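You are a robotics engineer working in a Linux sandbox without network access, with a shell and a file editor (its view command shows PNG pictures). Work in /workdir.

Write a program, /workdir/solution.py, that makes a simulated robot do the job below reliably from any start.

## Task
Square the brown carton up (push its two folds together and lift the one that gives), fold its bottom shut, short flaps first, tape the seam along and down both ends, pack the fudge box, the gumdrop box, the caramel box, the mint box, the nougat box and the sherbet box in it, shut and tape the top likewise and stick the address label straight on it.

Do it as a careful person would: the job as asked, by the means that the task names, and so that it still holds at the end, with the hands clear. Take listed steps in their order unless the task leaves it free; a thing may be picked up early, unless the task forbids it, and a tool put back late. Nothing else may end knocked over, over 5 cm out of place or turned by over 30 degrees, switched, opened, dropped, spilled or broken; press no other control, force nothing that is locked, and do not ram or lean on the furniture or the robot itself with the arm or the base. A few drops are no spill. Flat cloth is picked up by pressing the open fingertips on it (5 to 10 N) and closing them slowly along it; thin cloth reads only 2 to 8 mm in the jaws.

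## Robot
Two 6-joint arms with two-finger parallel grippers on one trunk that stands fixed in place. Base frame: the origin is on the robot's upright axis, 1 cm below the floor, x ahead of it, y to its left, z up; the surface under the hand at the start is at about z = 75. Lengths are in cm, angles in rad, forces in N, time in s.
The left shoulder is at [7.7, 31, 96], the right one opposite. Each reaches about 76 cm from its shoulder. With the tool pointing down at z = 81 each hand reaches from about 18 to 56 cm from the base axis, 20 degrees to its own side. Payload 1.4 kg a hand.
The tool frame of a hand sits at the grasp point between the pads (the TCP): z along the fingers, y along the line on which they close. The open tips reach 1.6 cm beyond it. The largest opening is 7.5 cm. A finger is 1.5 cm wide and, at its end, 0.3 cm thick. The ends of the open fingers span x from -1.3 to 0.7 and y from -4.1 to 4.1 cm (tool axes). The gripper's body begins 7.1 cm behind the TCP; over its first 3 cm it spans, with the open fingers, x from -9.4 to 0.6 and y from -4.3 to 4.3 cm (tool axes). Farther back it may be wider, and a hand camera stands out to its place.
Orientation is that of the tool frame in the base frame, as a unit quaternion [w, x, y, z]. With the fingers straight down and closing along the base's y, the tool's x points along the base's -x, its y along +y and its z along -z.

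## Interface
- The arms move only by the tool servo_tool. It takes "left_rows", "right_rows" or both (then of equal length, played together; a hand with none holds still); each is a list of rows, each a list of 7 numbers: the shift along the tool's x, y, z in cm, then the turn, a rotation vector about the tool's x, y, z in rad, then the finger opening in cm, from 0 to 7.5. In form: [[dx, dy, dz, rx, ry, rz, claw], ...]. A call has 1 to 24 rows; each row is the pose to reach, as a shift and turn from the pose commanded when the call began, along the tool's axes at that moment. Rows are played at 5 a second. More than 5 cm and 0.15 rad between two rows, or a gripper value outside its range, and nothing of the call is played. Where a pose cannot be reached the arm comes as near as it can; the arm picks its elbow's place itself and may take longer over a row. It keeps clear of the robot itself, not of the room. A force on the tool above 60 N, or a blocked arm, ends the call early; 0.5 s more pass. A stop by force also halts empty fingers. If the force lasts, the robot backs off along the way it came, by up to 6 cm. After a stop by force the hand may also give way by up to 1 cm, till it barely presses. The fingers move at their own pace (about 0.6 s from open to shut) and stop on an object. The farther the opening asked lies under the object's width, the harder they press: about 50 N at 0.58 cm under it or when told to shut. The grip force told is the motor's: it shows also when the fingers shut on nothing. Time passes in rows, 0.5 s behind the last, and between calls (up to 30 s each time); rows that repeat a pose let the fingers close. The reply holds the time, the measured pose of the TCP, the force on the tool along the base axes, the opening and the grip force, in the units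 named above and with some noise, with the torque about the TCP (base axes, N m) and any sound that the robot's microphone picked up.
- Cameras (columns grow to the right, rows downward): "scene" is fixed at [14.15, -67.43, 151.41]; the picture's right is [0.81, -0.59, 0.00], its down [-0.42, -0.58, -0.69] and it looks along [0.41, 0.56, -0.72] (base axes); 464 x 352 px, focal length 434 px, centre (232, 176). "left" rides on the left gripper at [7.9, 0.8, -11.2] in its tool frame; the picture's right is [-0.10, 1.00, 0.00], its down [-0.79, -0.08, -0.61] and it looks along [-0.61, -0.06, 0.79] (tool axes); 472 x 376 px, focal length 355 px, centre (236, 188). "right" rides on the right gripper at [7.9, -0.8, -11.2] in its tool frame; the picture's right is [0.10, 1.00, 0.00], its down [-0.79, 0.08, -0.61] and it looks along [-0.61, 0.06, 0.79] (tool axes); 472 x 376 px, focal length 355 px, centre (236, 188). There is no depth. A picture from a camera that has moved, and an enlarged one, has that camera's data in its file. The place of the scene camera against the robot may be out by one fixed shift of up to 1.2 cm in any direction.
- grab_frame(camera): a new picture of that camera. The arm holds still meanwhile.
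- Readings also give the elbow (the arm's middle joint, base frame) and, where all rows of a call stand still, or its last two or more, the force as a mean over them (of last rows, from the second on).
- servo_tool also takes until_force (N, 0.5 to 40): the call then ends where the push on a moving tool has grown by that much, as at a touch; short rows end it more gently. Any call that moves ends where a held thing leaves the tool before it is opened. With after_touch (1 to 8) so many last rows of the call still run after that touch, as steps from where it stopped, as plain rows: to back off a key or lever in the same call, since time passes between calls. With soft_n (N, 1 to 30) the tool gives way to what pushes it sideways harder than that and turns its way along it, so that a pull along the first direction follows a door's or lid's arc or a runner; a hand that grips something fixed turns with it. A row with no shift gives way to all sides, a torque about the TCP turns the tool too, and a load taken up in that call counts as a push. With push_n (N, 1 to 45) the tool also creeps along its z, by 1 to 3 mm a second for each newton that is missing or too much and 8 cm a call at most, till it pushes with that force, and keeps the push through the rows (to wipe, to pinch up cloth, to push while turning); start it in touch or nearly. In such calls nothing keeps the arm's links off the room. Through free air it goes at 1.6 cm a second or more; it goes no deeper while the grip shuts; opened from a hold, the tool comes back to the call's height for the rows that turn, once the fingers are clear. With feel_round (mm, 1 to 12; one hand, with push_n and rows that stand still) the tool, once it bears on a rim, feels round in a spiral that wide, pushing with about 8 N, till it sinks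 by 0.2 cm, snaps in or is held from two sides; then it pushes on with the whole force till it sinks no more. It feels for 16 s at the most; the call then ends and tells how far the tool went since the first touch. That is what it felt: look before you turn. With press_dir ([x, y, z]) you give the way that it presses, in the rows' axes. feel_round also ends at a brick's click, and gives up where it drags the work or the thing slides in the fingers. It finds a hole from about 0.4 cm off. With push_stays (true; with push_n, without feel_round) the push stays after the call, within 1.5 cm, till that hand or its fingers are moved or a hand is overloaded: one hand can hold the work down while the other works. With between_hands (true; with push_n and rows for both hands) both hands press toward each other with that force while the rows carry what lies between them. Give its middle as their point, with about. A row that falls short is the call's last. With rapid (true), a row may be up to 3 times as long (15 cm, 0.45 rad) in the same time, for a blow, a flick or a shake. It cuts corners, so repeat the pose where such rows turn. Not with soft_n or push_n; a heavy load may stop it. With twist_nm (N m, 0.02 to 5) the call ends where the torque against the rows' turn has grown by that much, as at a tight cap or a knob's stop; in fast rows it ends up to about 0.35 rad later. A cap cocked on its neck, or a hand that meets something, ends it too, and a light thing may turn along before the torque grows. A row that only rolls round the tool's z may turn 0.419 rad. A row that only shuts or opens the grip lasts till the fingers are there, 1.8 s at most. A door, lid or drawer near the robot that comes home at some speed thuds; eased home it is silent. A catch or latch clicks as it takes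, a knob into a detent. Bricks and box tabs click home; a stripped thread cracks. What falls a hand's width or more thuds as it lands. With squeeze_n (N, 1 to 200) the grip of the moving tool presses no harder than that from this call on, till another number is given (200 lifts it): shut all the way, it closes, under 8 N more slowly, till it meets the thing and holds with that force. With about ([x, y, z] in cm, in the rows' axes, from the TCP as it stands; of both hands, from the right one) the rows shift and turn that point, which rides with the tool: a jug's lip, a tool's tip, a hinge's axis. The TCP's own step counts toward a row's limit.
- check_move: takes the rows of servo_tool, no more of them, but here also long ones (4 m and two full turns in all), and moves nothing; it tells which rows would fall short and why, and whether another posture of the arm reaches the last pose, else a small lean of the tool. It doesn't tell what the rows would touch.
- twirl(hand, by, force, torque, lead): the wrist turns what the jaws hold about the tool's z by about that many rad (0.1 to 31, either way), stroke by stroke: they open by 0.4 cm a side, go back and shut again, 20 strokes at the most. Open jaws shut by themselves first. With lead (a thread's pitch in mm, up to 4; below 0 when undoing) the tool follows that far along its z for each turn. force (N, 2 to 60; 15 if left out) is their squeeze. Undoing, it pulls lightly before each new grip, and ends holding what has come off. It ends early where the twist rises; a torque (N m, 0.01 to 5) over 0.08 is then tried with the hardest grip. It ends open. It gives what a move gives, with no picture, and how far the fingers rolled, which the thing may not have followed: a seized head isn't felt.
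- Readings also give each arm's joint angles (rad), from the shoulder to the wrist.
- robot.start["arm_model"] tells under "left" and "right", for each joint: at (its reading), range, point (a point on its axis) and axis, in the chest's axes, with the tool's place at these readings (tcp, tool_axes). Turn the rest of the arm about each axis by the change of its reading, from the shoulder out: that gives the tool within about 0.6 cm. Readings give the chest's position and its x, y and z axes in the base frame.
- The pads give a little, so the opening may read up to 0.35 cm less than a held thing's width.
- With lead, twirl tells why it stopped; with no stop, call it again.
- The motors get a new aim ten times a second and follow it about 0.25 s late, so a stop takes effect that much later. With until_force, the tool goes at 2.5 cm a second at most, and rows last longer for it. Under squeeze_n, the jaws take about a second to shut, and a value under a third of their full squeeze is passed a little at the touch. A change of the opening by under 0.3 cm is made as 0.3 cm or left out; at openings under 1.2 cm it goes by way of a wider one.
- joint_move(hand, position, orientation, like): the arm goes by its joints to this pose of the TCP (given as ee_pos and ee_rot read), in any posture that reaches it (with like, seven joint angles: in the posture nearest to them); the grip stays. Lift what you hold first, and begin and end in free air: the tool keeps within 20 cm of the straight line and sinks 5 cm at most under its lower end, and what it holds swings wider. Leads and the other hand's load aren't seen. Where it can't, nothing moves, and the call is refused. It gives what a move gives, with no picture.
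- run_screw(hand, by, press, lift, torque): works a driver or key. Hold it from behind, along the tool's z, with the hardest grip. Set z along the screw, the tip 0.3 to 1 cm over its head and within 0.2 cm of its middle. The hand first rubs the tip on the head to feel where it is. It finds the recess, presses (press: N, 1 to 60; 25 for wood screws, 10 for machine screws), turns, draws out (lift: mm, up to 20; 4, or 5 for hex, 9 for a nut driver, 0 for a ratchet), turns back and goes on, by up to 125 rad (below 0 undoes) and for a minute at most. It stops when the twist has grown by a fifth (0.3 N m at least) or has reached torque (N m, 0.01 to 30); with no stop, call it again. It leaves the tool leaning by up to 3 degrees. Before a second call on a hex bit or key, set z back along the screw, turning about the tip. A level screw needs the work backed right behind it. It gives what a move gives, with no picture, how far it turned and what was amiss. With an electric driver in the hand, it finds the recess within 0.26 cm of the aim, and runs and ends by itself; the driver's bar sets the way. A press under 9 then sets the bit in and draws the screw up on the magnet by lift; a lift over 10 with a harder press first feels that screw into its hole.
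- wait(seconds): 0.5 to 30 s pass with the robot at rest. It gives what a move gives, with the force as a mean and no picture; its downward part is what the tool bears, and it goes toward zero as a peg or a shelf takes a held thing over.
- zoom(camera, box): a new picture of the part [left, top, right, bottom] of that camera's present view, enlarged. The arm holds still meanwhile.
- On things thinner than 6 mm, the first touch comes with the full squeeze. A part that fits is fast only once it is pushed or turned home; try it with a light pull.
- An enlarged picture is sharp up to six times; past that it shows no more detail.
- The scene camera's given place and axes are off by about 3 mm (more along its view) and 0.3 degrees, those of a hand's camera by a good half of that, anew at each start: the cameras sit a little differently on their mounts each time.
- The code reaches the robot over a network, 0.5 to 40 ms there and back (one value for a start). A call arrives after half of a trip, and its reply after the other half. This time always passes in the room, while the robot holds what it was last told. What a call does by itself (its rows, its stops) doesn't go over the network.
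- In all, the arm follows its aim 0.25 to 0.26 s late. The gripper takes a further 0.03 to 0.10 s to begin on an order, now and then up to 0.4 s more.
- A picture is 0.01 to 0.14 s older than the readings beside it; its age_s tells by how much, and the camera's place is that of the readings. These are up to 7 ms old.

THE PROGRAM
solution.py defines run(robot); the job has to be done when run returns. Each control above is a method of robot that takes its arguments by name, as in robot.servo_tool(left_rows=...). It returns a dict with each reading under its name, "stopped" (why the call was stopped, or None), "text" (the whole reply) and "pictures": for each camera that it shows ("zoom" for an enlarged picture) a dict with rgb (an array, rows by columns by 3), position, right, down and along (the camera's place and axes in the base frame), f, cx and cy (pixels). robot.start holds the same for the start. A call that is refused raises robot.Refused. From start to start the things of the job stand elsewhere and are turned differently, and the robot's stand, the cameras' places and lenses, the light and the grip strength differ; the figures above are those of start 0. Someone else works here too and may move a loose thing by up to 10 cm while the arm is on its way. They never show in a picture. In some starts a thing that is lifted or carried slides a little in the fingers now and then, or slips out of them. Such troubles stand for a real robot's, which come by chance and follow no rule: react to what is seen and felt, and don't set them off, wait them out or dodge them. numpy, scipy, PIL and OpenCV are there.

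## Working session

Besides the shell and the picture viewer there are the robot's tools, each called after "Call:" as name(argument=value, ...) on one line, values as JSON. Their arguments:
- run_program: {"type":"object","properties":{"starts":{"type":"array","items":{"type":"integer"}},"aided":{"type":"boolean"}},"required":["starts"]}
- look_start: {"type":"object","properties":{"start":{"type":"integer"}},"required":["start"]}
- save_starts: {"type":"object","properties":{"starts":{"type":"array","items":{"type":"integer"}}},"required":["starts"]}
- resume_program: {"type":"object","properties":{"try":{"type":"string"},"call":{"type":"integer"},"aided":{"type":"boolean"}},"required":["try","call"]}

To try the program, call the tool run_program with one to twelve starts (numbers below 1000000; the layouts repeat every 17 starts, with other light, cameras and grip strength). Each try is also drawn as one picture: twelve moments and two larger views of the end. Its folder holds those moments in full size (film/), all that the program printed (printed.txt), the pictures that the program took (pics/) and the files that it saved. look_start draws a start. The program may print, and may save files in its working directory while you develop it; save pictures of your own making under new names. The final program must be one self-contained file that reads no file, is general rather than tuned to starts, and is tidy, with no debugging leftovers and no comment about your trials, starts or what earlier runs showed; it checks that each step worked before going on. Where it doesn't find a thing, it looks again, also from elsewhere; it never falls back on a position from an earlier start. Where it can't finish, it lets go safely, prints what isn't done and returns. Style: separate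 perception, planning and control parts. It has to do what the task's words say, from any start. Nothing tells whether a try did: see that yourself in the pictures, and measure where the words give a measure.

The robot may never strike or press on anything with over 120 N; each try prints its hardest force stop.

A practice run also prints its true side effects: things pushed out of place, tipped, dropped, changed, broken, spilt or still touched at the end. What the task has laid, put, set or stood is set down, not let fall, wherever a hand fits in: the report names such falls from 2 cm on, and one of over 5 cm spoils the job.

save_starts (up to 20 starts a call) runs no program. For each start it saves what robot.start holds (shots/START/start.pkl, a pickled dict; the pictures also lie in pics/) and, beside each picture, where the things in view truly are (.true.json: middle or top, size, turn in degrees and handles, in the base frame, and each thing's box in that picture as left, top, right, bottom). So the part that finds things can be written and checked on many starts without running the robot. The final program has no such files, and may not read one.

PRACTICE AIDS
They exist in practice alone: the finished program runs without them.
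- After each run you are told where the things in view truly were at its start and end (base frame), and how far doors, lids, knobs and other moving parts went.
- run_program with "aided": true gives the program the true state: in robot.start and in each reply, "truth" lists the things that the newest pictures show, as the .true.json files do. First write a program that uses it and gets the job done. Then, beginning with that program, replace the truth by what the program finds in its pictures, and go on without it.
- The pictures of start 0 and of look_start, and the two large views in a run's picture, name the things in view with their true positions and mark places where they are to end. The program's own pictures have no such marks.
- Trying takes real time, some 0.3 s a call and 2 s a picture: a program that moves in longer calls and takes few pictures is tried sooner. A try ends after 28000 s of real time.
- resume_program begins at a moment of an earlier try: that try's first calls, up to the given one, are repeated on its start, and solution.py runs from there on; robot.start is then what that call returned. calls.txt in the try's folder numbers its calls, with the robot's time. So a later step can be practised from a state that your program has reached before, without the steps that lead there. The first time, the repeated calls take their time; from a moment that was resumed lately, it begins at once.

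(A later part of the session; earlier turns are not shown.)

```bash
cd /workdir && sed -n 380,760p src/j_job.py
```

```text
        hands.draw_back('left', 8, carton.way(-1, 0, 0.7))
        hands.travel('left', ASIDE['left'], self.room())
        hands.move(right=[hands.pressing('right', tool, carton.way(-1, 0, -press)) for tool, press in zip(leaning[1:], (12, 11, 10))],
                   step=0.8)
        hands.wait(7)
        hands.move(right=[*leaning[:0:-1], clear], step=1.2)
        self.place.carton = carton.opened_to(90)

    def square_up(self):
        goal = plan_squaring_spot(self.place, self.spot)
        self.eyes.look_at_carton(x=3, y=3)
        self.shape(lambda carton: carton.is_near(goal, 2.5, 7), lambda: self.slide_flat(goal), 4, x=3, y=3)
        self.shape(lambda carton: carton.corner > 28, self.unfold, corner=15, y=3)
        self.shape(lambda carton: carton.corner > 84, self.overbend, corner=10, y=3)

    def take_flap(self, hand, tools):
        """Begin a planned pinch; gives the poses that remain."""
        hands = self.hands
        self.give_way(OTHER[hand], tools)
        hands.grip(**{hand: PINCH_GAP})
        hands.travel(hand, tools[0], self.room())
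        hands.move(**{hand: tools[1]}, step=1.5)
        hands.pinch(hand)
        return tools[2:]

    def tip_upright(self, goal):
        """Take the upper flap that faces the robot, and roll the carton onto its far end."""
        hands, carton = self.hands, self.place.carton
        states = standing_up(carton, goal, 30)
        _, first, *tools, clear = plan_pinch(hands.arm['left'], 'F', states, self.room(carton), 0.03)
        hands.travel('right', ASIDE['right'], self.room())
        hands.grip(left=6)
        bent, straight = (place_of(state.flap_frame('F') @ shift(z=carton.flap - 1.5)) for state in (states[0][1], carton))
        astride = pose(straight - bent) @ first
        hovers = pose(carton.way(*grid([0, 3, -3], [-5, -4, -3], 0))) @ astride
        hands.travel('left', hovers[np.minimum(hands.arm['left'].solve(hovers)[1], 0.05).argmax()], self.room())
        hands.move(left=[astride, first @ shift(y=2 * np.sign(first[2, 1]))], step=1)
        hands.gap['left'] = 2
        hands.move(left=first, step=0.7)
        hands.pinch('left')
        hands.move(left=tools, step=0.7, turn=0.05)
        self.place.carton = replace(carton.moved_to(goal.frame), lying=False)
        hands.unpinch('left', clear)

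    def stand_bottom_up(self):
        self.shape(lambda carton: not carton.lying, lambda: self.tip_upright(self.spot), x=3, y=3, yaw=8, corner=6, F=8)

    def stand_on_bottom(self):
        self.shape(lambda carton: not carton.lying, lambda: self.tip_upright(self.packing_spot), x=2, y=2, yaw=6, F=8, N=4)

    def roll_over(self):
        """A quarter turn between two fingertips."""
        hands, carton = self.hands, self.place.carton
        goal = plan_rolling_spot(self.place, self.spot)
        paths = {hand: plan_roll(hands.arm[hand], hand, carton, goal, self.room(carton)) for hand in HANDS}
        ways = unit(apply(paths['right'], FINGERTIP) - apply(paths['left'], FINGERTIP))
        hands.grip(left=0, right=0)
        self.give_way('left', paths['right'][:1])
        for hand in ('right', 'left'):
            hands.travel(hand, paths[hand][0], self.room())
        aims = {hand: [hands.pressing(hand, tool, -ROLLING_SQUEEZE * SIDE[hand] * way) for tool, way in zip(paths[hand], ways)]
                for hand in HANDS}
        hands.move(**{hand: [paths[hand][1], aims[hand][1]] for hand in HANDS}, step=0.7)
        hands.move(**{hand: aims[hand][2:-1] for hand in HANDS}, step=0.7)
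        self.place.carton = replace(goal, corner=carton.corner)
        hands.move(**{hand: paths[hand][-2:] for hand in HANDS}, step=0.7)

    def lay_on_side(self):
        self.shape(lambda carton: carton.lying, self.roll_over, x=3, y=3, yaw=6)


class Folder(Erector):
    """Folds the flaps of the standing carton's upper end."""
    CREASE = 50         # a fresh crease is too stiff for a push; pinched and bent this far, it gives
    CREASED = 15        # it then stays bent by more than this
    OVERBEND = 152      # from this far in, a flap springs back to about shut

    def plan_crease(self, hand, name, carton, room, angle=CREASE):
        """Take the flap where it is, bring the carton into the given state, bend the flap and ease it back."""
        states = folding(carton, name, angle)
        return plan_pinch(self.hands.arm[hand], name, [(np.eye(4), self.place.carton), *states, states[-2]], room)

    def crease(self, hand, name, carton=None, angle=CREASE):
        hands, carton = self.hands, carton or self.place.carton
        *tools, back, clear = self.take_flap(hand, self.plan_crease(hand, name, carton, self.room_for(hand, self.place.carton), angle))
        self.place.carton = replace(carton, **{name: sprung_back(angle)})
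        hands.move(**{hand: [hands.pressing(hand, tool, -3 * UP) for tool in tools]}, step=1, turn=0.07)
        hands.wait(3)
        hands.move(**{hand: back}, step=1)
        hands.unpinch(hand, clear)

    def flare(self, name, limit):
        """Bend a flap outward, unless its angle is under the limit."""
        self.shape(lambda carton: getattr(carton, name) < limit, lambda: self.crease('left', name, angle=1.5 * limit - 24), **{name: 6})

    def spread_flaps(self):
        """The left one makes room for the hand's camera."""
        for name, limit in (('N', 1), ('F', 1), ('L', -7)):
            self.flare(name, limit)

    def crease_short_flap(self, name, act):
        """A long flap that leans in would jam it. After a failure, one that seems upright is flared as well."""
        limits = iter((2, -4, -4))

        def attempt():
            limit = next(limits)
            self.flare('N', limit)
            self.flare('F', limit)
            act()

        self.shape(lambda carton: getattr(carton, name) > self.CREASED, attempt, **{name: 15})

    def crease_and_square(self):
        """The left hand holds a long flap, so that the right one can pull the walls square as it begins on its flap."""
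        carton, arms = self.place.carton, self.hands.arm
        square = carton.opened_to(90)
        room = self.room(carton)
        room = replace(room, balls=arms['right'].swept(self.plan_crease('right', 'R', square, room), PINCH_GAP))
        clear, = self.take_flap('left', plan_pinch(arms['left'], 'F', [(np.eye(4), carton)], room))
        self.crease('right', 'R', square)
        self.hands.unpinch('left', clear)

    def plan_push(self, hand, name, states, rooms, across):
        """The poses of a push on a short flap, and the aims that give it the force needed."""
        tools = plan_flap_push(self.hands.arm[hand], hand, name, states, rooms, across)
        return tools, np.array([self.hands.pressing(hand, tool, force * state.flap_frame(name)[:3, 1])
                                for tool, force, state in zip(tools, (0, 1, 3, 3, 3, 3, 3.5), states)])

    def push_short_flaps(self, left, right, across=0., last_room=None):
        """Both at once, so that the carton stays put; gives the aims of each hand, which stays at the last."""
        hands, carton = self.hands, self.place.carton
        angles = np.minimum(np.linspace(min(carton.L, carton.R, 70) + 18, left, 6)[:, None], (left, right))
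        states, room = [carton] + [replace(carton, L=now[0], R=now[1]) for now in angles], self.room(carton)
        tools, left_aims = self.plan_push('left', 'L', states, [room] * len(states), 0)
        rooms = [replace(room, balls=hands.arm['left'].swept(tool)) for tool in tools]
        if last_room:
            rooms[-1] = replace(last_room, balls=tuple(map(np.concatenate, zip(rooms[-1].balls, last_room.balls))))
        aims = {'left': left_aims, 'right': self.plan_push('right', 'R', states, rooms, across)[1]}
        hands.grip(left=0, right=0)
        self.give_way('left', aims['right'][:1])
        for hand in ('right', 'left'):
            hands.travel(hand, aims[hand][0], self.room())
        hands.move(**{hand: aims[hand][1:] for hand in HANDS}, step=1, turn=0.1)
        hands.wait(6)
        return aims

    def shut_short_flaps(self):
        aims = self.push_short_flaps(self.OVERBEND, self.OVERBEND)
        self.hands.move(**{hand: aims[hand][-2::-1] for hand in HANDS}, step=1.5)
        self.place.carton = replace(self.place.carton, corner=90, L=90, R=90)

    def fold_short_bottom_flaps(self):
        self.crease_short_flap('R', self.crease_and_square)
        self.crease_short_flap('L', lambda: self.crease('right', 'L'))
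        self.shape(lambda carton: min(carton.L, carton.R) > 80, self.shut_short_flaps, L=12, R=12)

    def shut_and_hold_short_flaps(self):
        """The boxes keep the right flap from being pushed far in, so the right hand stays on it."""
        hands, shut = self.hands, replace(self.place.carton, L=90, R=94)
        if hands.holding_down['right']:
            self.lift_off('right', hands.tool('right'), 11)
            self.place.carton = replace(self.place.carton, R=sprung_back(shut.R))
        arm, room = hands.arm['left'], self.room(self.place.carton)
        to_come = [*plan_pinch(arm, 'F', folding(shut, 'F', self.CREASE), room),
                   *plan_flap_press(arm, replace(shut, F=sprung_back(self.CREASE)), 'F', room)]
        aims = self.push_short_flaps(self.OVERBEND, shut.R, -3.8, replace(room, balls=arm.swept(to_come, PINCH_GAP)))
        hands.holding_down['right'] = True
        hands.move(left=aims['left'][-2::-1], step=1.5)
        self.place.carton = shut

    def fold_short_top_flaps(self):
        for name in 'RL':
            self.crease_short_flap(name, lambda: self.crease('right', name))
        self.shape(lambda carton: carton.L > 75 and self.hands.holding_down['right'], self.shut_and_hold_short_flaps, L=12)

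    def fold_long_top_flaps(self):
        self.fold_long_flap('F', self.place.carton)
        self.lift_off('right', self.hands.tool('right'), 11)
        self.fold_long_flap('N', self.packing_spot)

    def press_flap(self, name):
        """The pad grips, so it can press plumb and does not push the carton away."""
        hands, carton = self.hands, self.place.carton
        hover, *tools, clear = plan_flap_press(hands.arm['left'], carton, name, self.room_for('left', carton))
        self.give_way('right', tools)
        hands.grip(left=PINCH_GAP)
        hands.travel('left', hover, self.room())
        hands.move(left=[hands.pressing('left', tool, -force * UP) for tool, force in zip(tools, (0, 0, 4, 8, 10, 12))], step=0.8)
        hands.wait(6)
        hands.move(left=[*tools[:-4:-1], clear], step=1.2)
        self.place.carton = replace(carton, **{name: sprung_back(90)})

    def fold_long_flap(self, name, spot):
        self.shape(lambda carton: getattr(carton, name) > self.CREASED,
                   lambda: self.crease('left', name, self.place.carton.moved_to(spot.frame)), **{name: 12})
        self.shape(lambda carton: getattr(carton, name) > 45, lambda: self.press_flap(name), **{name: 12})

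    def fold_long_bottom_flaps(self):
        for name in 'FN':
            self.fold_long_flap(name, self.spot)


class Taper(GunHandler):
    """Runs one strip of tape up the right end, along the seam and down the left end."""

    def roller(self):
        """The roller's place in the carton's frame, with heights counted from the shut flaps."""
        carton = self.place.carton
        return apply(inverse(carton.frame) @ self.hands.tool('right') @ inverse(self.grasp), Gun.ROLLER) - carton.top * UP

    def roller_aim(self, along, up, dip, push=0., press=0.):
        carton = self.place.carton
        return self.bearing_gun(pose(carton.way(*self.trim)) @ gun_on_seam(carton, along, carton.top + up, dip),
                                carton.way(push, 0, -press))

    def roll(self, *stations):
        """Lead the roller through the stations, then learn how far it has strayed from the seam."""
        self.hands.move(right=[self.roller_aim(*station) for station in stations], step=1, turn=0.08)
        self.trim[1] -= 0.5 * np.clip(self.roller()[1], -0.6, 0.6)

    def gun_room(self, stations):
        """The room for the left hand while the gun goes through the stations."""
        carton = self.place.carton
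        tools = [self.roller_aim(*station[:count]) for station in stations for count in (3, 5)]
        return replace(self.room(carton), balls=self.hands.arm['right'].swept(tools, 2.2, self.hands.load['right']))

    def tape_first_half(self):
        hands, carton, radius = self.hands, self.place.carton, Gun.ROLLER_RADIUS
        wall = carton.end + radius
        hold = plan_seam_hold(hands.arm['left'], carton, self.gun_room([(wall, radius, FIRST_DIP), (2, radius, FIRST_DIP)]))
        self.hold_down(hold, 16, OPEN, 7)
        self.place.carton = carton = replace(carton, N=90, F=90)
        self.roll((wall + 2, -TAB, FIRST_DIP))
        self.roll((wall + 1, -TAB, FIRST_DIP))
        self.roll((wall, -TAB, FIRST_DIP), (wall, -TAB, FIRST_DIP, -5.5))
        self.roll((wall, 1 - TAB, FIRST_DIP, -5.5, -1), (wall, -0.5, FIRST_DIP, -5.5, -1))
        edge = self.roller()[0] - radius
        self.roll((wall, -0.5, FIRST_DIP, -2.5, -1), (wall, radius, FIRST_DIP, -2.5, -1))
        for push in (-3, -3.5, -4):
            if self.roller()[0] > edge + 0.1:
                self.roll((wall, radius + 0.3, FIRST_DIP, push, -1))
        along = min(self.roller()[0], edge - 0.4)
        self.roll((along, radius, FIRST_DIP, -0.7, 9))
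        for along in np.linspace(along, 2, 3)[1:]:
            self.roll((along, radius, FIRST_DIP, -1, 9))
        self.lift_off('left', hold, 4)

    def tape_second_half(self):
        hands, carton, radius = self.hands, self.place.carton, Gun.ROLLER_RADIUS
        wall = carton.end + radius
        stations = [(along, radius, dip) for along, dip in np.linspace((2, FIRST_DIP), (0.6 - carton.end, LAST_DIP), 5)]
        room = self.gun_room(stations + [(-wall, -TAB, LAST_DIP)]).plus(carton.blocks())
        hold, = plan_touch(hands.arm['left'], [carton.frame @ shift(-8, 6.8, carton.top)], room, -18 * UP)
        self.hold_down(hold, 18, 0, 4)
        for station in stations[1:]:
            self.roll((*station, -1, 9))
        along, _, top = self.roller() - radius * UP
        self.roll((along, radius, LAST_DIP), (-wall - 0.5, radius, LAST_DIP))
        self.roll((-wall - 0.5, top - 1.7, LAST_DIP))
        self.roll((-wall, top - 1.7, LAST_DIP, 5.5, 0.5))
        self.roll((-wall, top + 1 - TAB, LAST_DIP + 1, 5.5, 1))
        self.roll((-wall, top - TAB, 55, 5.5, 0.5))
        self.roll((-wall, top - TAB, 55), (-wall - 3, top - TAB, 55))
        self.roll((-wall - 4, 7, 70))
        self.lift_off('left', hold, 4)

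    def lay_strip(self):
        hands, self.trim = self.hands, np.zeros(3)
        hands.travel('left', ASIDE['left'], self.room())
        with self.carrying_gun(True, self.gun_rest):
            hands.travel('right', self.roller_aim(self.place.carton.end + 6, -TAB, FIRST_DIP), self.room(), step=3)
            self.tape_first_half()
            self.tape_second_half()
            hands.travel('left', ASIDE['left'], self.room())

    def tape(self):
        self.shape(lambda carton: min(carton.N, carton.F) > 80 and self.eyes.look_at_tape(), self.lay_strip, N=14, F=14)


class Labeller(Worker):
    """Sticks the label on the carton's top. Its glue takes only where it is pressed."""
    RUB = 7

    def take_label(self, pick):
        hands, label = self.hands, self.place.label
        hands.grip(right=4)
        hands.travel('right', pose(label.way(-4.5, 0, 0)) @ pick, self.room())
        if not self.eyes.still_there('right', label, lambda view: like_paper(view, label)):
            raise Trouble('the label has been moved')
        hands.move(right=pick, step=1)
        hands.pinch('right')
        hands.move(right=peeling(label, pick, [2, 4, 6, 9.5]), step=0.6)

    def lay_label(self, goal, put):
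        """Unroll it from its far end, again if it comes to lie askew; gives it as it lies, and the pinch."""
        hands, heights = self.hands, [8.5, 6.2, 5, 4, 3, 2, 1]
        self.give_way('left', [put])
        hands.travel('right', peeling(goal, put, heights[0] + 2), self.room().plus(self.place.carton.blocks(), spare=5), step=3)
        for tries_left in (2, 1, 0):
            hands.move(right=peeling(goal, put, heights), step=0.6)
            label = self.eyes.look_at_laid_label(replace(goal, bent=18))
            if label.is_near(goal, 1, 2.5) or not tries_left:
                return replace(label, bent=0), put
            hands.move(right=peeling(goal, put, heights[::-1]), step=0.6)
            put = goal.frame @ inverse(label.frame) @ put

    def stick_label(self):
        hands = self.hands
        self.eyes.look_at_carton()
        self.eyes.look_at_label()
        goal, pick, put, pin = plan_labelling(hands.arm, self.place)
        self.take_label(pick)
        label, put = self.lay_label(goal, put)
        pin = fingertip_at(label.point(LABEL_PIN, 0, label.height), pin)
        self.hold_down(pin, 8, 0, 4)
        hands.gap['right'], hands.pinching['right'] = 1.4, False
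        hands.move(right=pose(label.way([0, 0, 0, -2, -4, -4], 0, [1.3, 1.5, 1.5, 1.8, 2.5, 6])) @ put, step=0.5)
        self.lift_off('left', pin, 4)
        return label

    def rub_label_on(self, label):
        """Stroke it with the left fingertip, away from where it already sticks and from its middle line outward."""
        hands = self.hands
        self.clear_hands()
        label = self.eyes.look_at_laid_label(label)
        corners = label.face @ pose(rectangle(label.LENGTH + 1, label.WIDTH - 1))
        tool = plan_touch(hands.arm['left'], corners, self.room(), -self.RUB * UP, slippery=True)[0]
        hands.travel('left', fingertip_at(label.point(LABEL_PIN, 0, label.height + 4), tool), self.room())
        for across in (0, 1.5, -1.5, 3, -3):
            tools = fingertip_at(label.point([5, 5, 5, -6, -6], [0, 0, across, across, across], label.height), tool)
            above = shift(z=1.8) @ tools
            hands.move(left=[above[0], *hands.pressing('left', tools, -self.RUB * UP), above[-1]], step=0.9)
        hands.draw_back('left', 4, UP)

    def label(self):
        label = self.persist(self.stick_label)
        self.persist(lambda: self.rub_label_on(label))
        if abs(wrap(self.eyes.look_at_laid_label(label).yaw - self.eyes.look_at_carton().yaw, 180)) > 6:
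            raise Trouble('the label is askew')


class Job(Folder, Packer, Taper, Labeller):

    def steps(self):
        return [('look over the table', self.survey),
                ('lay the tape gun ready', self.ready_gun),
                ('make room for the carton', self.gather_boxes),
                ('square the carton up', self.square_up),
                ('stand it bottom up', self.stand_bottom_up),
                ('fold the short bottom flaps', self.fold_short_bottom_flaps),
                ('fold the long bottom flaps', self.fold_long_bottom_flaps),
                ('tape the bottom', self.tape),
                ('lay the carton on its side', self.lay_on_side),
                ('stand it on its bottom', self.stand_on_bottom),
                ('spread the top flaps', self.spread_flaps),
                *((f'pack the {name} box', lambda name=name: self.pack(name)) for name in BOXES),
                ('fold the short top flaps', self.fold_short_top_flaps),
                ('fold the long top flaps', self.fold_long_top_flaps),
                ('tape the top', self.tape),
                ('stick the label on', self.label),
                ('put the tape gun back', self.return_gun),
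                ('take the hands clear', self.clear_hands)]


def run(robot):
    job = Job(robot)
    steps = job.steps()
    for index, (_, step) in enumerate(steps):
        try:
            step()
        except Trouble as trouble:
            job.let_go()
            print(f'Stopped, as {trouble}. Not done: ' + '; '.join(what for what, _ in steps[index:]))
            return
    print('The carton is packed, taped and labelled.')
```

```bash
cd /workdir && cat src/g_plans.py
```

```text
# =============================================================================================
# Planning: where to work, and how to take hold of each thing
# =============================================================================================

def from_above(tools, height):
    """Paths that come straight down to the tool poses."""
    return np.stack([shift(z=height) @ tools, tools], -3)


def gun_grasp(hanging):
    """The tool in the gun's frame: plainly from above, or the other way round so that the gun can hang."""
    return shift(10, 0, -0.8) @ (rot_y(165) @ rot_z(180) if hanging else rot_y(175))


def gun_load(grasp):
    return np.c_[apply(inverse(grasp), Gun.BALLS[:, :3]), Gun.BALLS[:, 3]]


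def gun_on_seam(carton, along, up, dip):
    """The gun's pose with its roller at this place in the seam's plane; at a dip of 90 it hangs plumb."""
    return carton.frame @ shift(along, 0, up) @ rot_x(90) @ rot_z(-dip) @ pose(-Gun.ROLLER)


TAB = 5.7                           # how far the tape goes down each end
FIRST_DIP, LAST_DIP = 98, 46


def plan_work_spot(arms, place, upright):
    """Where the carton stands on the table and the gun can go along all of its seam.

    The seam points just past the left shoulder, so that the left arm can reach along the gun's far side.
    """
    shoulder = place_of(arms['left'].base)
    x, y, past = grid(np.arange(40, 53, 1), np.arange(-20, 15, 1.5), [1, 3, 5, 8])
    yaw = bearing([x - shoulder[0], y - shoulder[1]]) + past
    spots = Carton(x, y, place.table, yaw, place.carton.scale, corner=90, L=-16 * upright, lying=False, other_end_shut=upright)
    wall, grasp = spots.end + Gun.ROLLER_RADIUS, gun_grasp(hanging=True)
    stations = ((wall + 4, -TAB, FIRST_DIP), (wall + 2, 3, FIRST_DIP), (0, 3, 75), (-wall, 3, LAST_DIP), (-wall, 1 - TAB, LAST_DIP + 1))
    paths = np.stack([gun_on_seam(spots, along, spots.top + up, dip) @ grasp for along, up, dip in stations], 1)
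    room = room_of(place, place.carton, place.gun, *place.boxes.values())
    ground = spots.patch((-12.5, 12.5), (-9, 9))
    merit = (rate_paths(arms['right'], paths, room, 2.2, 0, gun_load(grasp)) - 0.02 * np.abs(past - 5)
             + 0.06 * np.minimum(place.inside_edges(ground).min(1), 1.5)
             + 0.04 * np.minimum(distance_to([place.label, place.board], ground).min(1), 8))
    merit -= 0.08 * np.maximum(norm((spots.place - shoulder)[:, :2]), 45) if upright else 0.004 * np.hypot(x - 42, y + 7)
    return spots.moved_to(spots.frame[best_of(merit, 'tape the carton anywhere on the table')])


def plan_gun_rest(arm, place, spot):
    """Where the gun can lie out of the way, turned so that either grasp reaches it."""
    x, y, yaw = grid(np.arange(12, 42, 2), np.arange(-76, -44, 2), np.arange(0, 80, 6))
    guns = replace(place.gun, x=x, y=y, yaw=yaw)
    room = room_of(place, place.gun)
    comfort = np.minimum(*(rate_paths(arm, from_above(guns.own_frame @ gun_grasp(hanging), 11), room, OPEN)
                           for hanging in (False, True)))
    ground = np.concatenate([guns.patch((0, 13), (-1, 1)), guns.patch((14, 31), (-4.5, 7.5))], 1)
    merit = (comfort + 0.1 * np.minimum(place.inside_edges(guns.patch((11, 27), (-2, 5))).min(1), 5)
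             + 0.1 * np.minimum(distance_to(place.things(place.gun), ground).min(1), 4)
             + 0.015 * np.minimum(norm(ground - spot.point(14, 0, 0)).min(1), 22)
             - 0.004 * norm(guns.point(15, 0, 0) - place.gun.point(15, 0, 0)))
    return guns.moved_to(guns.frame[best_of(merit, 'lay the tape gun down within reach')])


def plan_squaring_spot(place, spot):
    """Where to slide the flat carton, with room at both folds for a finger."""
    carton = place.carton
    x, y, yaw = grid(np.arange(38, 52, 1.5), np.arange(-22, 12, 2), np.arange(-100, -74, 5))
    ways = [replace(carton, x=carton.x + part * (x - carton.x), y=carton.y + part * (y - carton.y),
                    yaw=carton.yaw + part * (yaw - carton.yaw)) for part in (0.2, 0.5, 0.8, 1)]
    fixed, goals = [place.label, place.gun, place.board], ways[-1]
    space = [distance_to(fixed, way.patch((-21, 21), (-14, 14))).min(1) for way in ways]
    merit = (np.minimum(np.min(space, 0), 2) + np.minimum(space[-1], 4)
             + np.minimum(distance_to(fixed, goals.point(22, 0, 1.5)), 7)
             + np.minimum(place.inside_edges(goals.patch((-21, 4), (-14, 14))).min(1), 0)
             - 0.1 * np.hypot(x - spot.x + 1, y - spot.y) - 0.05 * np.abs(yaw + 87))
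    return goals.moved_to(goals.frame[merit.argmax()])


def plan_rolling_spot(place, spot):
    """Where the carton comes to lie when it has been drawn back and rolled away from the robot."""
    x, y, yaw = grid(np.arange(38, 56), np.arange(-10, 11, 2), np.arange(-85, -29, 5))
    goals = replace(spot, x=x, y=y, yaw=yaw, lying=True, other_end_shut=True)
    ground = goals.patch((-12.5, 12.5), (-26, 9.5))
    space = np.min([distance_to([place.label, place.board], ground).min(1), PEDESTAL.distance(ground + 9 * UP).min(1),
                    place.inside_edges(goals.patch((-11, 11), (-9.5, -9))).min(1)], 0)
    merit = np.minimum(space, 2.5) - 0.03 * np.abs(yaw - spot.yaw + 18) - 0.1 * np.hypot(x - spot.x - 2, y - spot.y - 7)
    return goals.moved_to(goals.frame[merit.argmax()])


def fold_touch(carton, hand, pitch, corner=0., up=0., out=0.):
    """A fingertip at the lying carton's left fold, or at its right one as that swings up to `corner`."""
    half = (carton.length + carton.width * cos(carton.corner)) / 2
    along = -half - CARD - out if hand == 'left' else carton.length - half + carton.width * cos(corner) + 2 * CARD + out
    height = up + (hand == 'right') * carton.width * sin(corner)
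    lean = np.maximum(28, 0.75 * (corner - 40)) if hand == 'left' else 15 + np.clip(0.1 * (corner - 20), 0, 7)
    return fingertip_at(carton.point(along, 0, height), carton.frame @ rot_y(-lean) @ rot_z(90) @ rot_y(180 - pitch))


def fold_clasp(carton, hand, pitch, up=0., out=0.):
    """The open hand with its outer finger's pad at a fold of the flat carton, and the other finger above it."""
    side = SIDE[hand]
    outer = carton.frame @ shift(side * ((carton.length + carton.width) / 2 + CARD + out), 0, up) @ rot_y(side * 20)
    return outer @ shift(-side * OPEN / 2) @ rot_z(90) @ rot_y(180 - pitch) @ pose(-FINGERTIP)


STRADDLE_GAP = 5.2


def fold_straddle(carton, pitch, corner, up, gap, out=0.):
    """The open fingers astride the raised right fold, with the inner one's tip over the upper wall.

    At the straddling gap the outer one's tip is at the right wall.
    """
    lean, slope = 38, np.clip(corner, 52, 104)
    fold = carton.length / 2 + carton.width * (cos(corner) - cos(carton.corner) / 2) + CARD
    along = fold - (STRADDLE_GAP * sin(lean) - up) * cos(slope) / sin(slope) - STRADDLE_GAP * cos(lean)
    inner = carton.frame @ shift(along + out, 0, carton.width * sin(corner) + 2 * CARD + up)
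    return inner @ rot_y(lean - 20 * ramp(corner, 104, 136)) @ shift(gap / 2) @ rot_z(90) @ rot_y(180 - pitch) @ pose(-FINGERTIP)


def plan_fold_pitch(arm, poses, room, gap, liked=15):
    """The forward pitch at which a hand keeps its fold within reach; `poses` gives its poses for a pitch."""
    pitches = np.arange(-25, 51, 5)
    comfort = rate_paths(arm, np.stack(poses(pitches), 1), room, gap)
    return pitches[best_of(comfort - 0.003 * np.abs(pitches - liked), 'reach the carton\'s fold')]


def flap_pinch(carton, name, along, slant, flip, depth, angle=None):
    """The tool with its pads on both faces of a flap, the fingers slanting along its crease."""
    return carton.flap_frame(name, angle) @ shift(along, 0, carton.flap - depth) @ rot_y(180 - slant) @ rot_z(flip)


PINCH_GAP = 4.5


def plan_pinch(arm, name, states, room, middling=0.004):
    """Poses of a pinch that holds a flap through states of the carton; the first and last are clear of it.

    A state is a pair: a motion of the whole carton, and the carton that it is applied to.
    """
    half = states[0][1].span(name) / 2 - 2.5
    along, slant, flip, depth = grid(np.linspace(-half, half, 9), np.arange(-80, 81, 8), [0, 180], [1.2, 2.2])
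    pinches = [motion @ flap_pinch(carton, name, along, slant, flip, depth) for motion, carton in states]
    rooms = []
    for motion, carton in states:
        blocks = [Block(motion @ block.frame, block.half) for block in carton.blocks()]
        flap = blocks.pop(4 + FLAPS.index(name))
        rooms.append(room.plus(blocks, [flap]))
    comfort, ends = rate_paths(arm, np.stack(pinches, 1), rooms, 0, 0), []
    for end in (0, -1):
        (motion, carton), flap = states[end], rooms[end].grasped[-1]
        below = (pinches[end][:, :3, :3] @ FINGER_BALLS[:, :3].T).swapaxes(1, 2) @ -flap.frame[:3, 2] + FINGER_BALLS[:, 3]
        ends.append(motion @ flap_pinch(carton, name, along, slant, flip, -1.2 - below.max(1)))
        comfort = np.minimum(comfort, rate_paths(arm, np.stack([ends[-1], pinches[end]], 1), rooms[end], PINCH_GAP, 0) + 0.05)
    best = best_of(comfort - middling * np.abs(along) - 0.001 * np.abs(slant) + 0.06 * depth, 'pinch the flap')
    return np.array([tools[best] for tools in (ends[0], *pinches, ends[1])])


def folding(carton, name, angle):
    """States of the carton while one flap is folded to the angle."""
    return [(np.eye(4), replace(carton, **{name: now})) for now in np.linspace(getattr(carton, name), angle, 5)]


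def standing_up(lying, goal, bend):
    """States of a lying carton that is lifted by its upper flap, set on an edge, and tipped upright at the goal."""
    upright, half_width = replace(lying, lying=False), lying.width / 2 + CARD
    first = lying.frame @ shift(y=lying.flap / 2 - lying.rim / 2)
    last = goal.frame @ shift(y=-half_width)
    states = [(np.eye(4), replace(lying, F=-bend))]
    for tilt, part, lift in ((75, 0, 1), (60, 0.15, 2.5), (50, 0.6, 2.5), (43, 1, 2), (43, 1, -0.2), (30, 1, -0.2),
                             (15, 1, -0.1), (0, 1, 0)):
        tipped = rot_x(tilt) @ shift(y=half_width)
        swing = min(0, apply(tipped, [0, half_width, lying.rim])[1])
        motion = blend(first, last, part) @ shift(0, -swing, lift) @ tipped
        states.append((motion @ inverse(upright.frame), replace(upright, F=-bend * tilt / 90)))
    return states


def rolling(carton, goal):
    """Motions that tilt a standing carton onto its far edge, draw it back, and lay it over that edge at the goal."""
    first, last = carton.frame @ shift(y=carton.width / 2 + CARD), goal.frame @ shift(y=-carton.top / 2)
    stages = [(0, 0, 0), (10, 0, 0), (10, 1, 0), *((tilt, 1, -0.9) for tilt in (28, 44, 60, 75, 90))]
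    return [blend(first, last, part) @ shift(z=lift) @ rot_x(-tilt) @ inverse(first) for tilt, part, lift in stages]


ROLLING_SQUEEZE = 14


def plan_roll(arm, hand, carton, goal, room):
    """Poses of the fingertip on this hand's end wall; the first and last are clear of it.

    It is so far to the near side that the carton's own weight turns it about the two fingertips.
    """
    motions = rolling(carton, goal)
    frames, rooms = [], []
    for motion, out in [(motions[0], 3), *((motion, 0) for motion in motions), (motions[-1], 3)]:
        moved = motion @ carton.frame
        frames.append(pose(apply(moved, [SIDE[hand] * (carton.end + out), -5, 14])) @ rot_z(bearing(moved[:3, 0])))
        rooms.append(room.plus(Block(motion @ block.frame, block.half) for block in carton.blocks()))
    return plan_touch(arm, frames, rooms, -SIDE[hand] * ROLLING_SQUEEZE * X, slippery=True)


def box_grasps(box, along, pitch, flip, roll=0, skew=0):
    """Tool poses in the box's frame, with the fingertips just over the table and the pads about `along` the box."""
    up = max(0.2, box.size[2] - 3.2) + 0.9 * np.abs(sin(pitch)) + 4 * np.abs(sin(roll))
    tip = shift(along, 0, up) @ rot_z(flip + skew) @ shift(-1.2 * sin(pitch)) @ rot_x(roll) @ rot_y(180 + pitch)
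    return tip @ pose(-FINGERTIP)


def box_load(box, in_tool):
    """Balls that cover a box whose frame has this pose in the tool's."""
    radius = box.size[2] / 2
    return np.c_[apply(in_tool, rectangle(*np.abs(box.size[:2] - 2 * radius)) + radius * UP), np.full(4, radius + 0.3)]


def rate_picks(arm, box, room, neat):
    """The grasps that can be had: their values, the pose that gets each, and its comfort.

    The hand may come askew, as the closing fingers turn the box straight; for a neat grasp, only a little.
    """
    along, pitch, flip = grid(np.linspace(-1, 1, 7) * (box.size[0] / 2 - 1.5), np.arange(-78, 79, 6), [0, 180])
    roll, skew = grid([0], [0, -8, 8]) if neat else grid([0, -10, 10], [0, -8, 8, -16, 16, -24, 24])
    picks = box.frame @ box_grasps(box, along[:, None], pitch[:, None], flip[:, None], roll, skew)
    comfort = rate_paths(arm, from_above(picks.reshape(-1, 4, 4), 5), room.plus(grasped=box.blocks()), OPEN, 0)
    comfort = comfort.reshape(picks.shape[:2]) - 0.012 * np.abs(roll) - 0.0003 * skew ** 2
    comfort[np.abs(along)[:, None] + 2.5 * np.abs(sin(skew)) > box.size[0] / 2 - 1.3] = -np.inf
    usable = np.flatnonzero(np.isfinite(comfort).any(1))
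    return (np.array([along, pitch, flip])[:, usable], picks[usable, comfort[usable].argmax(1)],
            (comfort.max(1) - 0.03 * along ** 2 - 0.001 * np.abs(pitch))[usable])


def plan_transfer(arm, box, goals, merits, room, goal_room, release, neat):
    """The index of the best goal frame, and the poses at which to take the box and to set it down there."""
    grasps, picks, comfort = rate_picks(arm, box, room, neat)
    puts = goals[:, None] @ box_grasps(box, *grasps)
    ease = rate_paths(arm, from_above(puts.reshape(-1, 4, 4), 5), goal_room, release, 0).reshape(puts.shape[:2])
    goal, grasp = np.unravel_index(best_of(ease + merits[:, None] + comfort, 'move the box'), ease.shape)
    return goal, picks[grasp], puts[goal, grasp]


def busy_ground(*areas):
    """Points that cover the areas, each given as a carton and limits in its frame."""
    return np.vstack([carton.patch(along, across) for carton, along, across in areas])


def free_spots(box, place, busy, carton):
    """Frames at the left hand's side that are clear of the busy ground and of the standing carton, with their merits.

    The outermost are best, as they leave room for more boxes.
    """
    x, y, turn = grid(np.arange(20, 62, 1.5), np.arange(14, 66, 1.5), np.arange(-180, 180, 22.5))
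    boxes = replace(box, x=x, y=y, table=place.table, yaw=bearing([x - 6, y - 30]) + turn)
    space = distance_to(place.things(box), boxes.patch((-4, 4), (-4, 4), 4)).min(1)
    apart = np.minimum(cdist(boxes.place, busy).min(1) - 4.5, distance_to([carton], boxes.place) - 9)
    reach = np.hypot(x - 6, y - 30)
    merit = 0.08 * np.minimum(space, 2.5) + 0.005 * np.minimum(apart, 22) - 0.015 * np.abs(reach - np.clip(reach, 27, 47))
    merit -= 0.25 * ramp(PEDESTAL.distance(boxes.place + 11 * UP - 15 * unit(vec(x - 6, y - 30, 0))), 5, 0)     # room for the camera
    merit[(space < 0.7) | (apart < 0) | (place.inside_edges(boxes.place) < 5)] = -np.inf
    best = np.concatenate([np.flatnonzero(turn == value)[np.argsort(-merit[turn == value])[:60:3]] for value in set(turn)])
    return boxes.frame[best], (merit - 0.4 * sin(turn) ** 2)[best]


def handover_spots(box, carton):
    """Frames on the flat carton where the left hand can take the box over, and the merit of each."""
    along, across, turn = grid([-15, -10, -5], [-5, 0, 5], np.arange(-180, 180, 22.5))
    x, y, top = carton.point(along, across, 3 * CARD).T
    boxes = replace(box, x=x, y=y, table=top, yaw=bearing([x - 6, y - 30]) + turn)
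    return boxes.frame, -0.3 * sin(turn) ** 2 - 0.01 * np.hypot(x - 6, y - 30)


def plan_nudge(arm, box, place):
    """Where to push a box that is too far away, and the poses of the fingertip; the first and last are above it."""
    heading, far = grid(np.arange(-80, 81, 10), [4, 7])
    toward = bearing([6 - box.x, 30 - box.y]) + heading
    ways = vec(cos(toward), sin(toward), 0)
    along, across = np.abs(cos(toward - box.yaw)), np.abs(sin(toward - box.yaw))
    behind = 0.5 + 0.5 / np.maximum(along / box.size[0], across / box.size[1])
    goals = replace(box, x=box.x + far * ways[:, 0], y=box.y + far * ways[:, 1])
    space = distance_to(place.things(box), goals.patch((-4, 4), (-3, 3))).min(1)
    merit = far * cos(heading) + 4 * np.minimum(space, 2) + 12 * np.where(along > 0.9, along, across)
    rooms = [room_of(place)] * 2 + [room_of(place, box)] * 3
    for index in np.argsort(-merit)[:14]:
        frames = [pose(box.place + (ahead - behind[index]) * ways[index] + up * UP)
                  for ahead, up in ((-2, 6), (-2, 1), (far[index], 1), (far[index] - 1.5, 1), (far[index] - 1.5, 6))]
        with contextlib.suppress(NoWay):
            return box.moved_to(goals.frame[index]), plan_touch(arm, frames, rooms, -0.1 * UP)
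    raise NoWay('there is no way to push the box nearer')


def plan_flap_push(arm, hand, name, states, rooms, across=0.):
    """Poses in which a shut fingertip hovers before a short flap, and then has it in each later state of the carton."""
    frames = [states[0].flap_frame(name, getattr(states[0], name) - 22)] + [state.flap_frame(name) for state in states[1:]]
    points = [apply(frame, [0, -0.35, 6.6]) + states[0].way(0, across, 0) for frame in frames]
    return plan_stroke(arm, points, [room.plus(state.blocks()) for room, state in zip(rooms, states)],
                       states[0].way(-0.5 * SIDE[hand], 0, -1))


def plan_flap_press(arm, carton, name, room):
    """Poses in which the open fingers come astride a creased flap, and the outer one's pad takes it down."""
    along, lean, pitch, flip = grid([0, -2.5, -5], np.arange(-35, 31, 5), np.arange(-50, 51, 5), [0, 180])
    axes, now = (carton.hinge(name) @ rot_x(-lean) @ rot_y(180 - pitch))[:, :3, :3], getattr(carton, name)
    stations = [(now - 16, 11), (now - 15, 7.3), *np.linspace((now - 3, 7.3), (90, 5.8), 5), (45, 11)]
    paths = np.stack([pose(apply(carton.flap_frame(name, angle), [0, -CARD / 2, out]) + carton.way(along, 0, 0), axes)
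                      @ shift(y=PINCH_GAP / 2) @ rot_z(flip) @ pose(-FINGERTIP) for angle, out in stations], 1)
    comfort = rate_paths(arm, paths, room.plus(carton.blocks(name + 'LR')), PINCH_GAP, 4)
    return paths[best_of(comfort - 0.004 * np.abs(lean) - 0.002 * np.abs(pitch) + 0.01 * along, 'press the flap down')]


def plan_seam_hold(arm, carton, room):
    """The open fingers with one tip on each shut long flap, near the left end."""
    along, pitch, skew, flip = grid([-6, -7.5, -9], np.arange(0, 51, 5), [0, -10, 10, -20, 20], [0, 180])
    tools = fingertip_at(carton.point(along, 0, carton.top), carton.frame @ rot_z(skew) @ rot_y(180 - pitch) @ rot_z(flip))
    comfort = rate_paths(arm, from_above(tools, 7), room, OPEN)
    return tools[best_of(comfort - 0.003 * np.abs(pitch - 25) - 0.004 * np.abs(skew), 'hold the flaps down')]


def packing_place(carton, box):
    """The next box as it is to lie, in the carton's frame.

    The right end takes two stacks of two, and the two lowest boxes go before them. The left end stays
    empty, so that its flap can be pushed far in.
    """
    count, (length, width, _) = len(carton.contents), box.size
    side = (1, -1, -1, 1, 1, -1)[count]
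    right_end = carton.length / 2 - 0.5
    if count in (1, 3):
        right_end -= carton.contents[0].size[0] + (1.5 if side > 0 else 0.9)
    packed = replace(box, x=right_end - length / 2, y=side * (width / 2 + 0.6), table=2 * CARD, yaw=0)
    if count < 4:
        return packed
    under = carton.contents[1 - side]
    return replace(packed, x=packed.x - 0.4, y=under.y, table=under.table + under.size[2])


def plan_entry(arm, carton, put, drop, room, gap):
    """Poses that lead from above the open flaps down to `drop` over the pose at which a box is set down."""
    local = inverse(carton.frame) @ shift(z=drop) @ put
    along, across, pitch = grid(np.arange(-1, 5) - local[0, 3], [0.5, 0.8], np.arange(-15, 41, 5))
    rise = carton.rim + carton.flap + 4.5 - local[2, 3]
    paths = np.stack([carton.frame @ pose(place_of(local) + part * vec(along, -across * local[1, 3], rise))
                      @ rot_y(-pitch * part ** 2) @ pose(axes=local[:3, :3]) for part in np.linspace(1, 0, 7)], 1)
    comfort = rate_paths(arm, paths, room, gap, 0) + rate_paths(arm, paths[:, :-2], room, 0)
    return paths[best_of(comfort - 0.002 * np.abs(pitch), 'get into the carton')]


LABEL_FREE = 9.5        # how much of the label sticks out of the fingers
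LABEL_PIN = 4.4         # from its middle to where it is pressed on first


def label_pinch(face, tilt, slant, flip):
    """The tool with a label's end between its pads, bent up by the tilt."""
    tip = fingertip_at(vec(0, -1.6 * sin(slant), 0), rot_z(slant) @ rot_y(90) @ rot_z(90 + flip))
    return face @ shift(Label.LENGTH / 2 - LABEL_FREE) @ rot_y(tilt) @ tip


def peeling(label, pinch, heights):
    """The pinch at these heights over a label, whose far end stays in place until it hangs free."""
    ahead = LABEL_FREE - np.sqrt(LABEL_FREE ** 2 - np.minimum(heights, 0.65 * LABEL_FREE) ** 2)
    return pose(label.way(ahead, 0, heights)) @ pinch


def plan_labelling(arms, place):
    """The label as it is to lie beside the seam, the right hand's pinch at the feeder and there, and the left one's pin."""
    label, carton = place.label, place.carton
    tilt, slant, flip, turn, half = grid([20, 25, 30, 35], np.arange(-60, 61, 7.5), [0, 180], [0, 180], [-1, 1])
    x, y, _ = carton.point(0, half * 0.24 * carton.width, 0).T
    goals = Label(x, y, place.table, carton.yaw + turn, height=carton.top)
    picks, puts = label_pinch(label.face, tilt, slant, flip), label_pinch(goals.face, tilt, slant, flip)
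    paths = [np.stack([end @ shift(z=-4), end, shift(z=8) @ end], 1) for end in (picks, shift(z=0.8) @ puts)]
    rooms = room_of(place, label).plus(label.blocks()[:1]), room_of(place)
    comfort = np.minimum(*(rate_paths(arms['right'], path, room, 0) for path, room in zip(paths, rooms)))
    merit = np.minimum(comfort, 0.15) - 0.006 * tilt - 0.002 * np.abs(slant)
    while True:
        best = best_of(merit, 'bring the label onto the carton')
        room = replace(room_of(place), balls=arms['right'].swept(paths[1][best, :2], 2))
        with contextlib.suppress(NoWay):
            pin, = plan_touch(arms['left'], [goals.face[best] @ shift(LABEL_PIN)], room, -8 * UP, slippery=True)
            return goals.moved_to(goals.frame[best]), picks[best], puts[best], pin
        merit[best] = -np.inf
```

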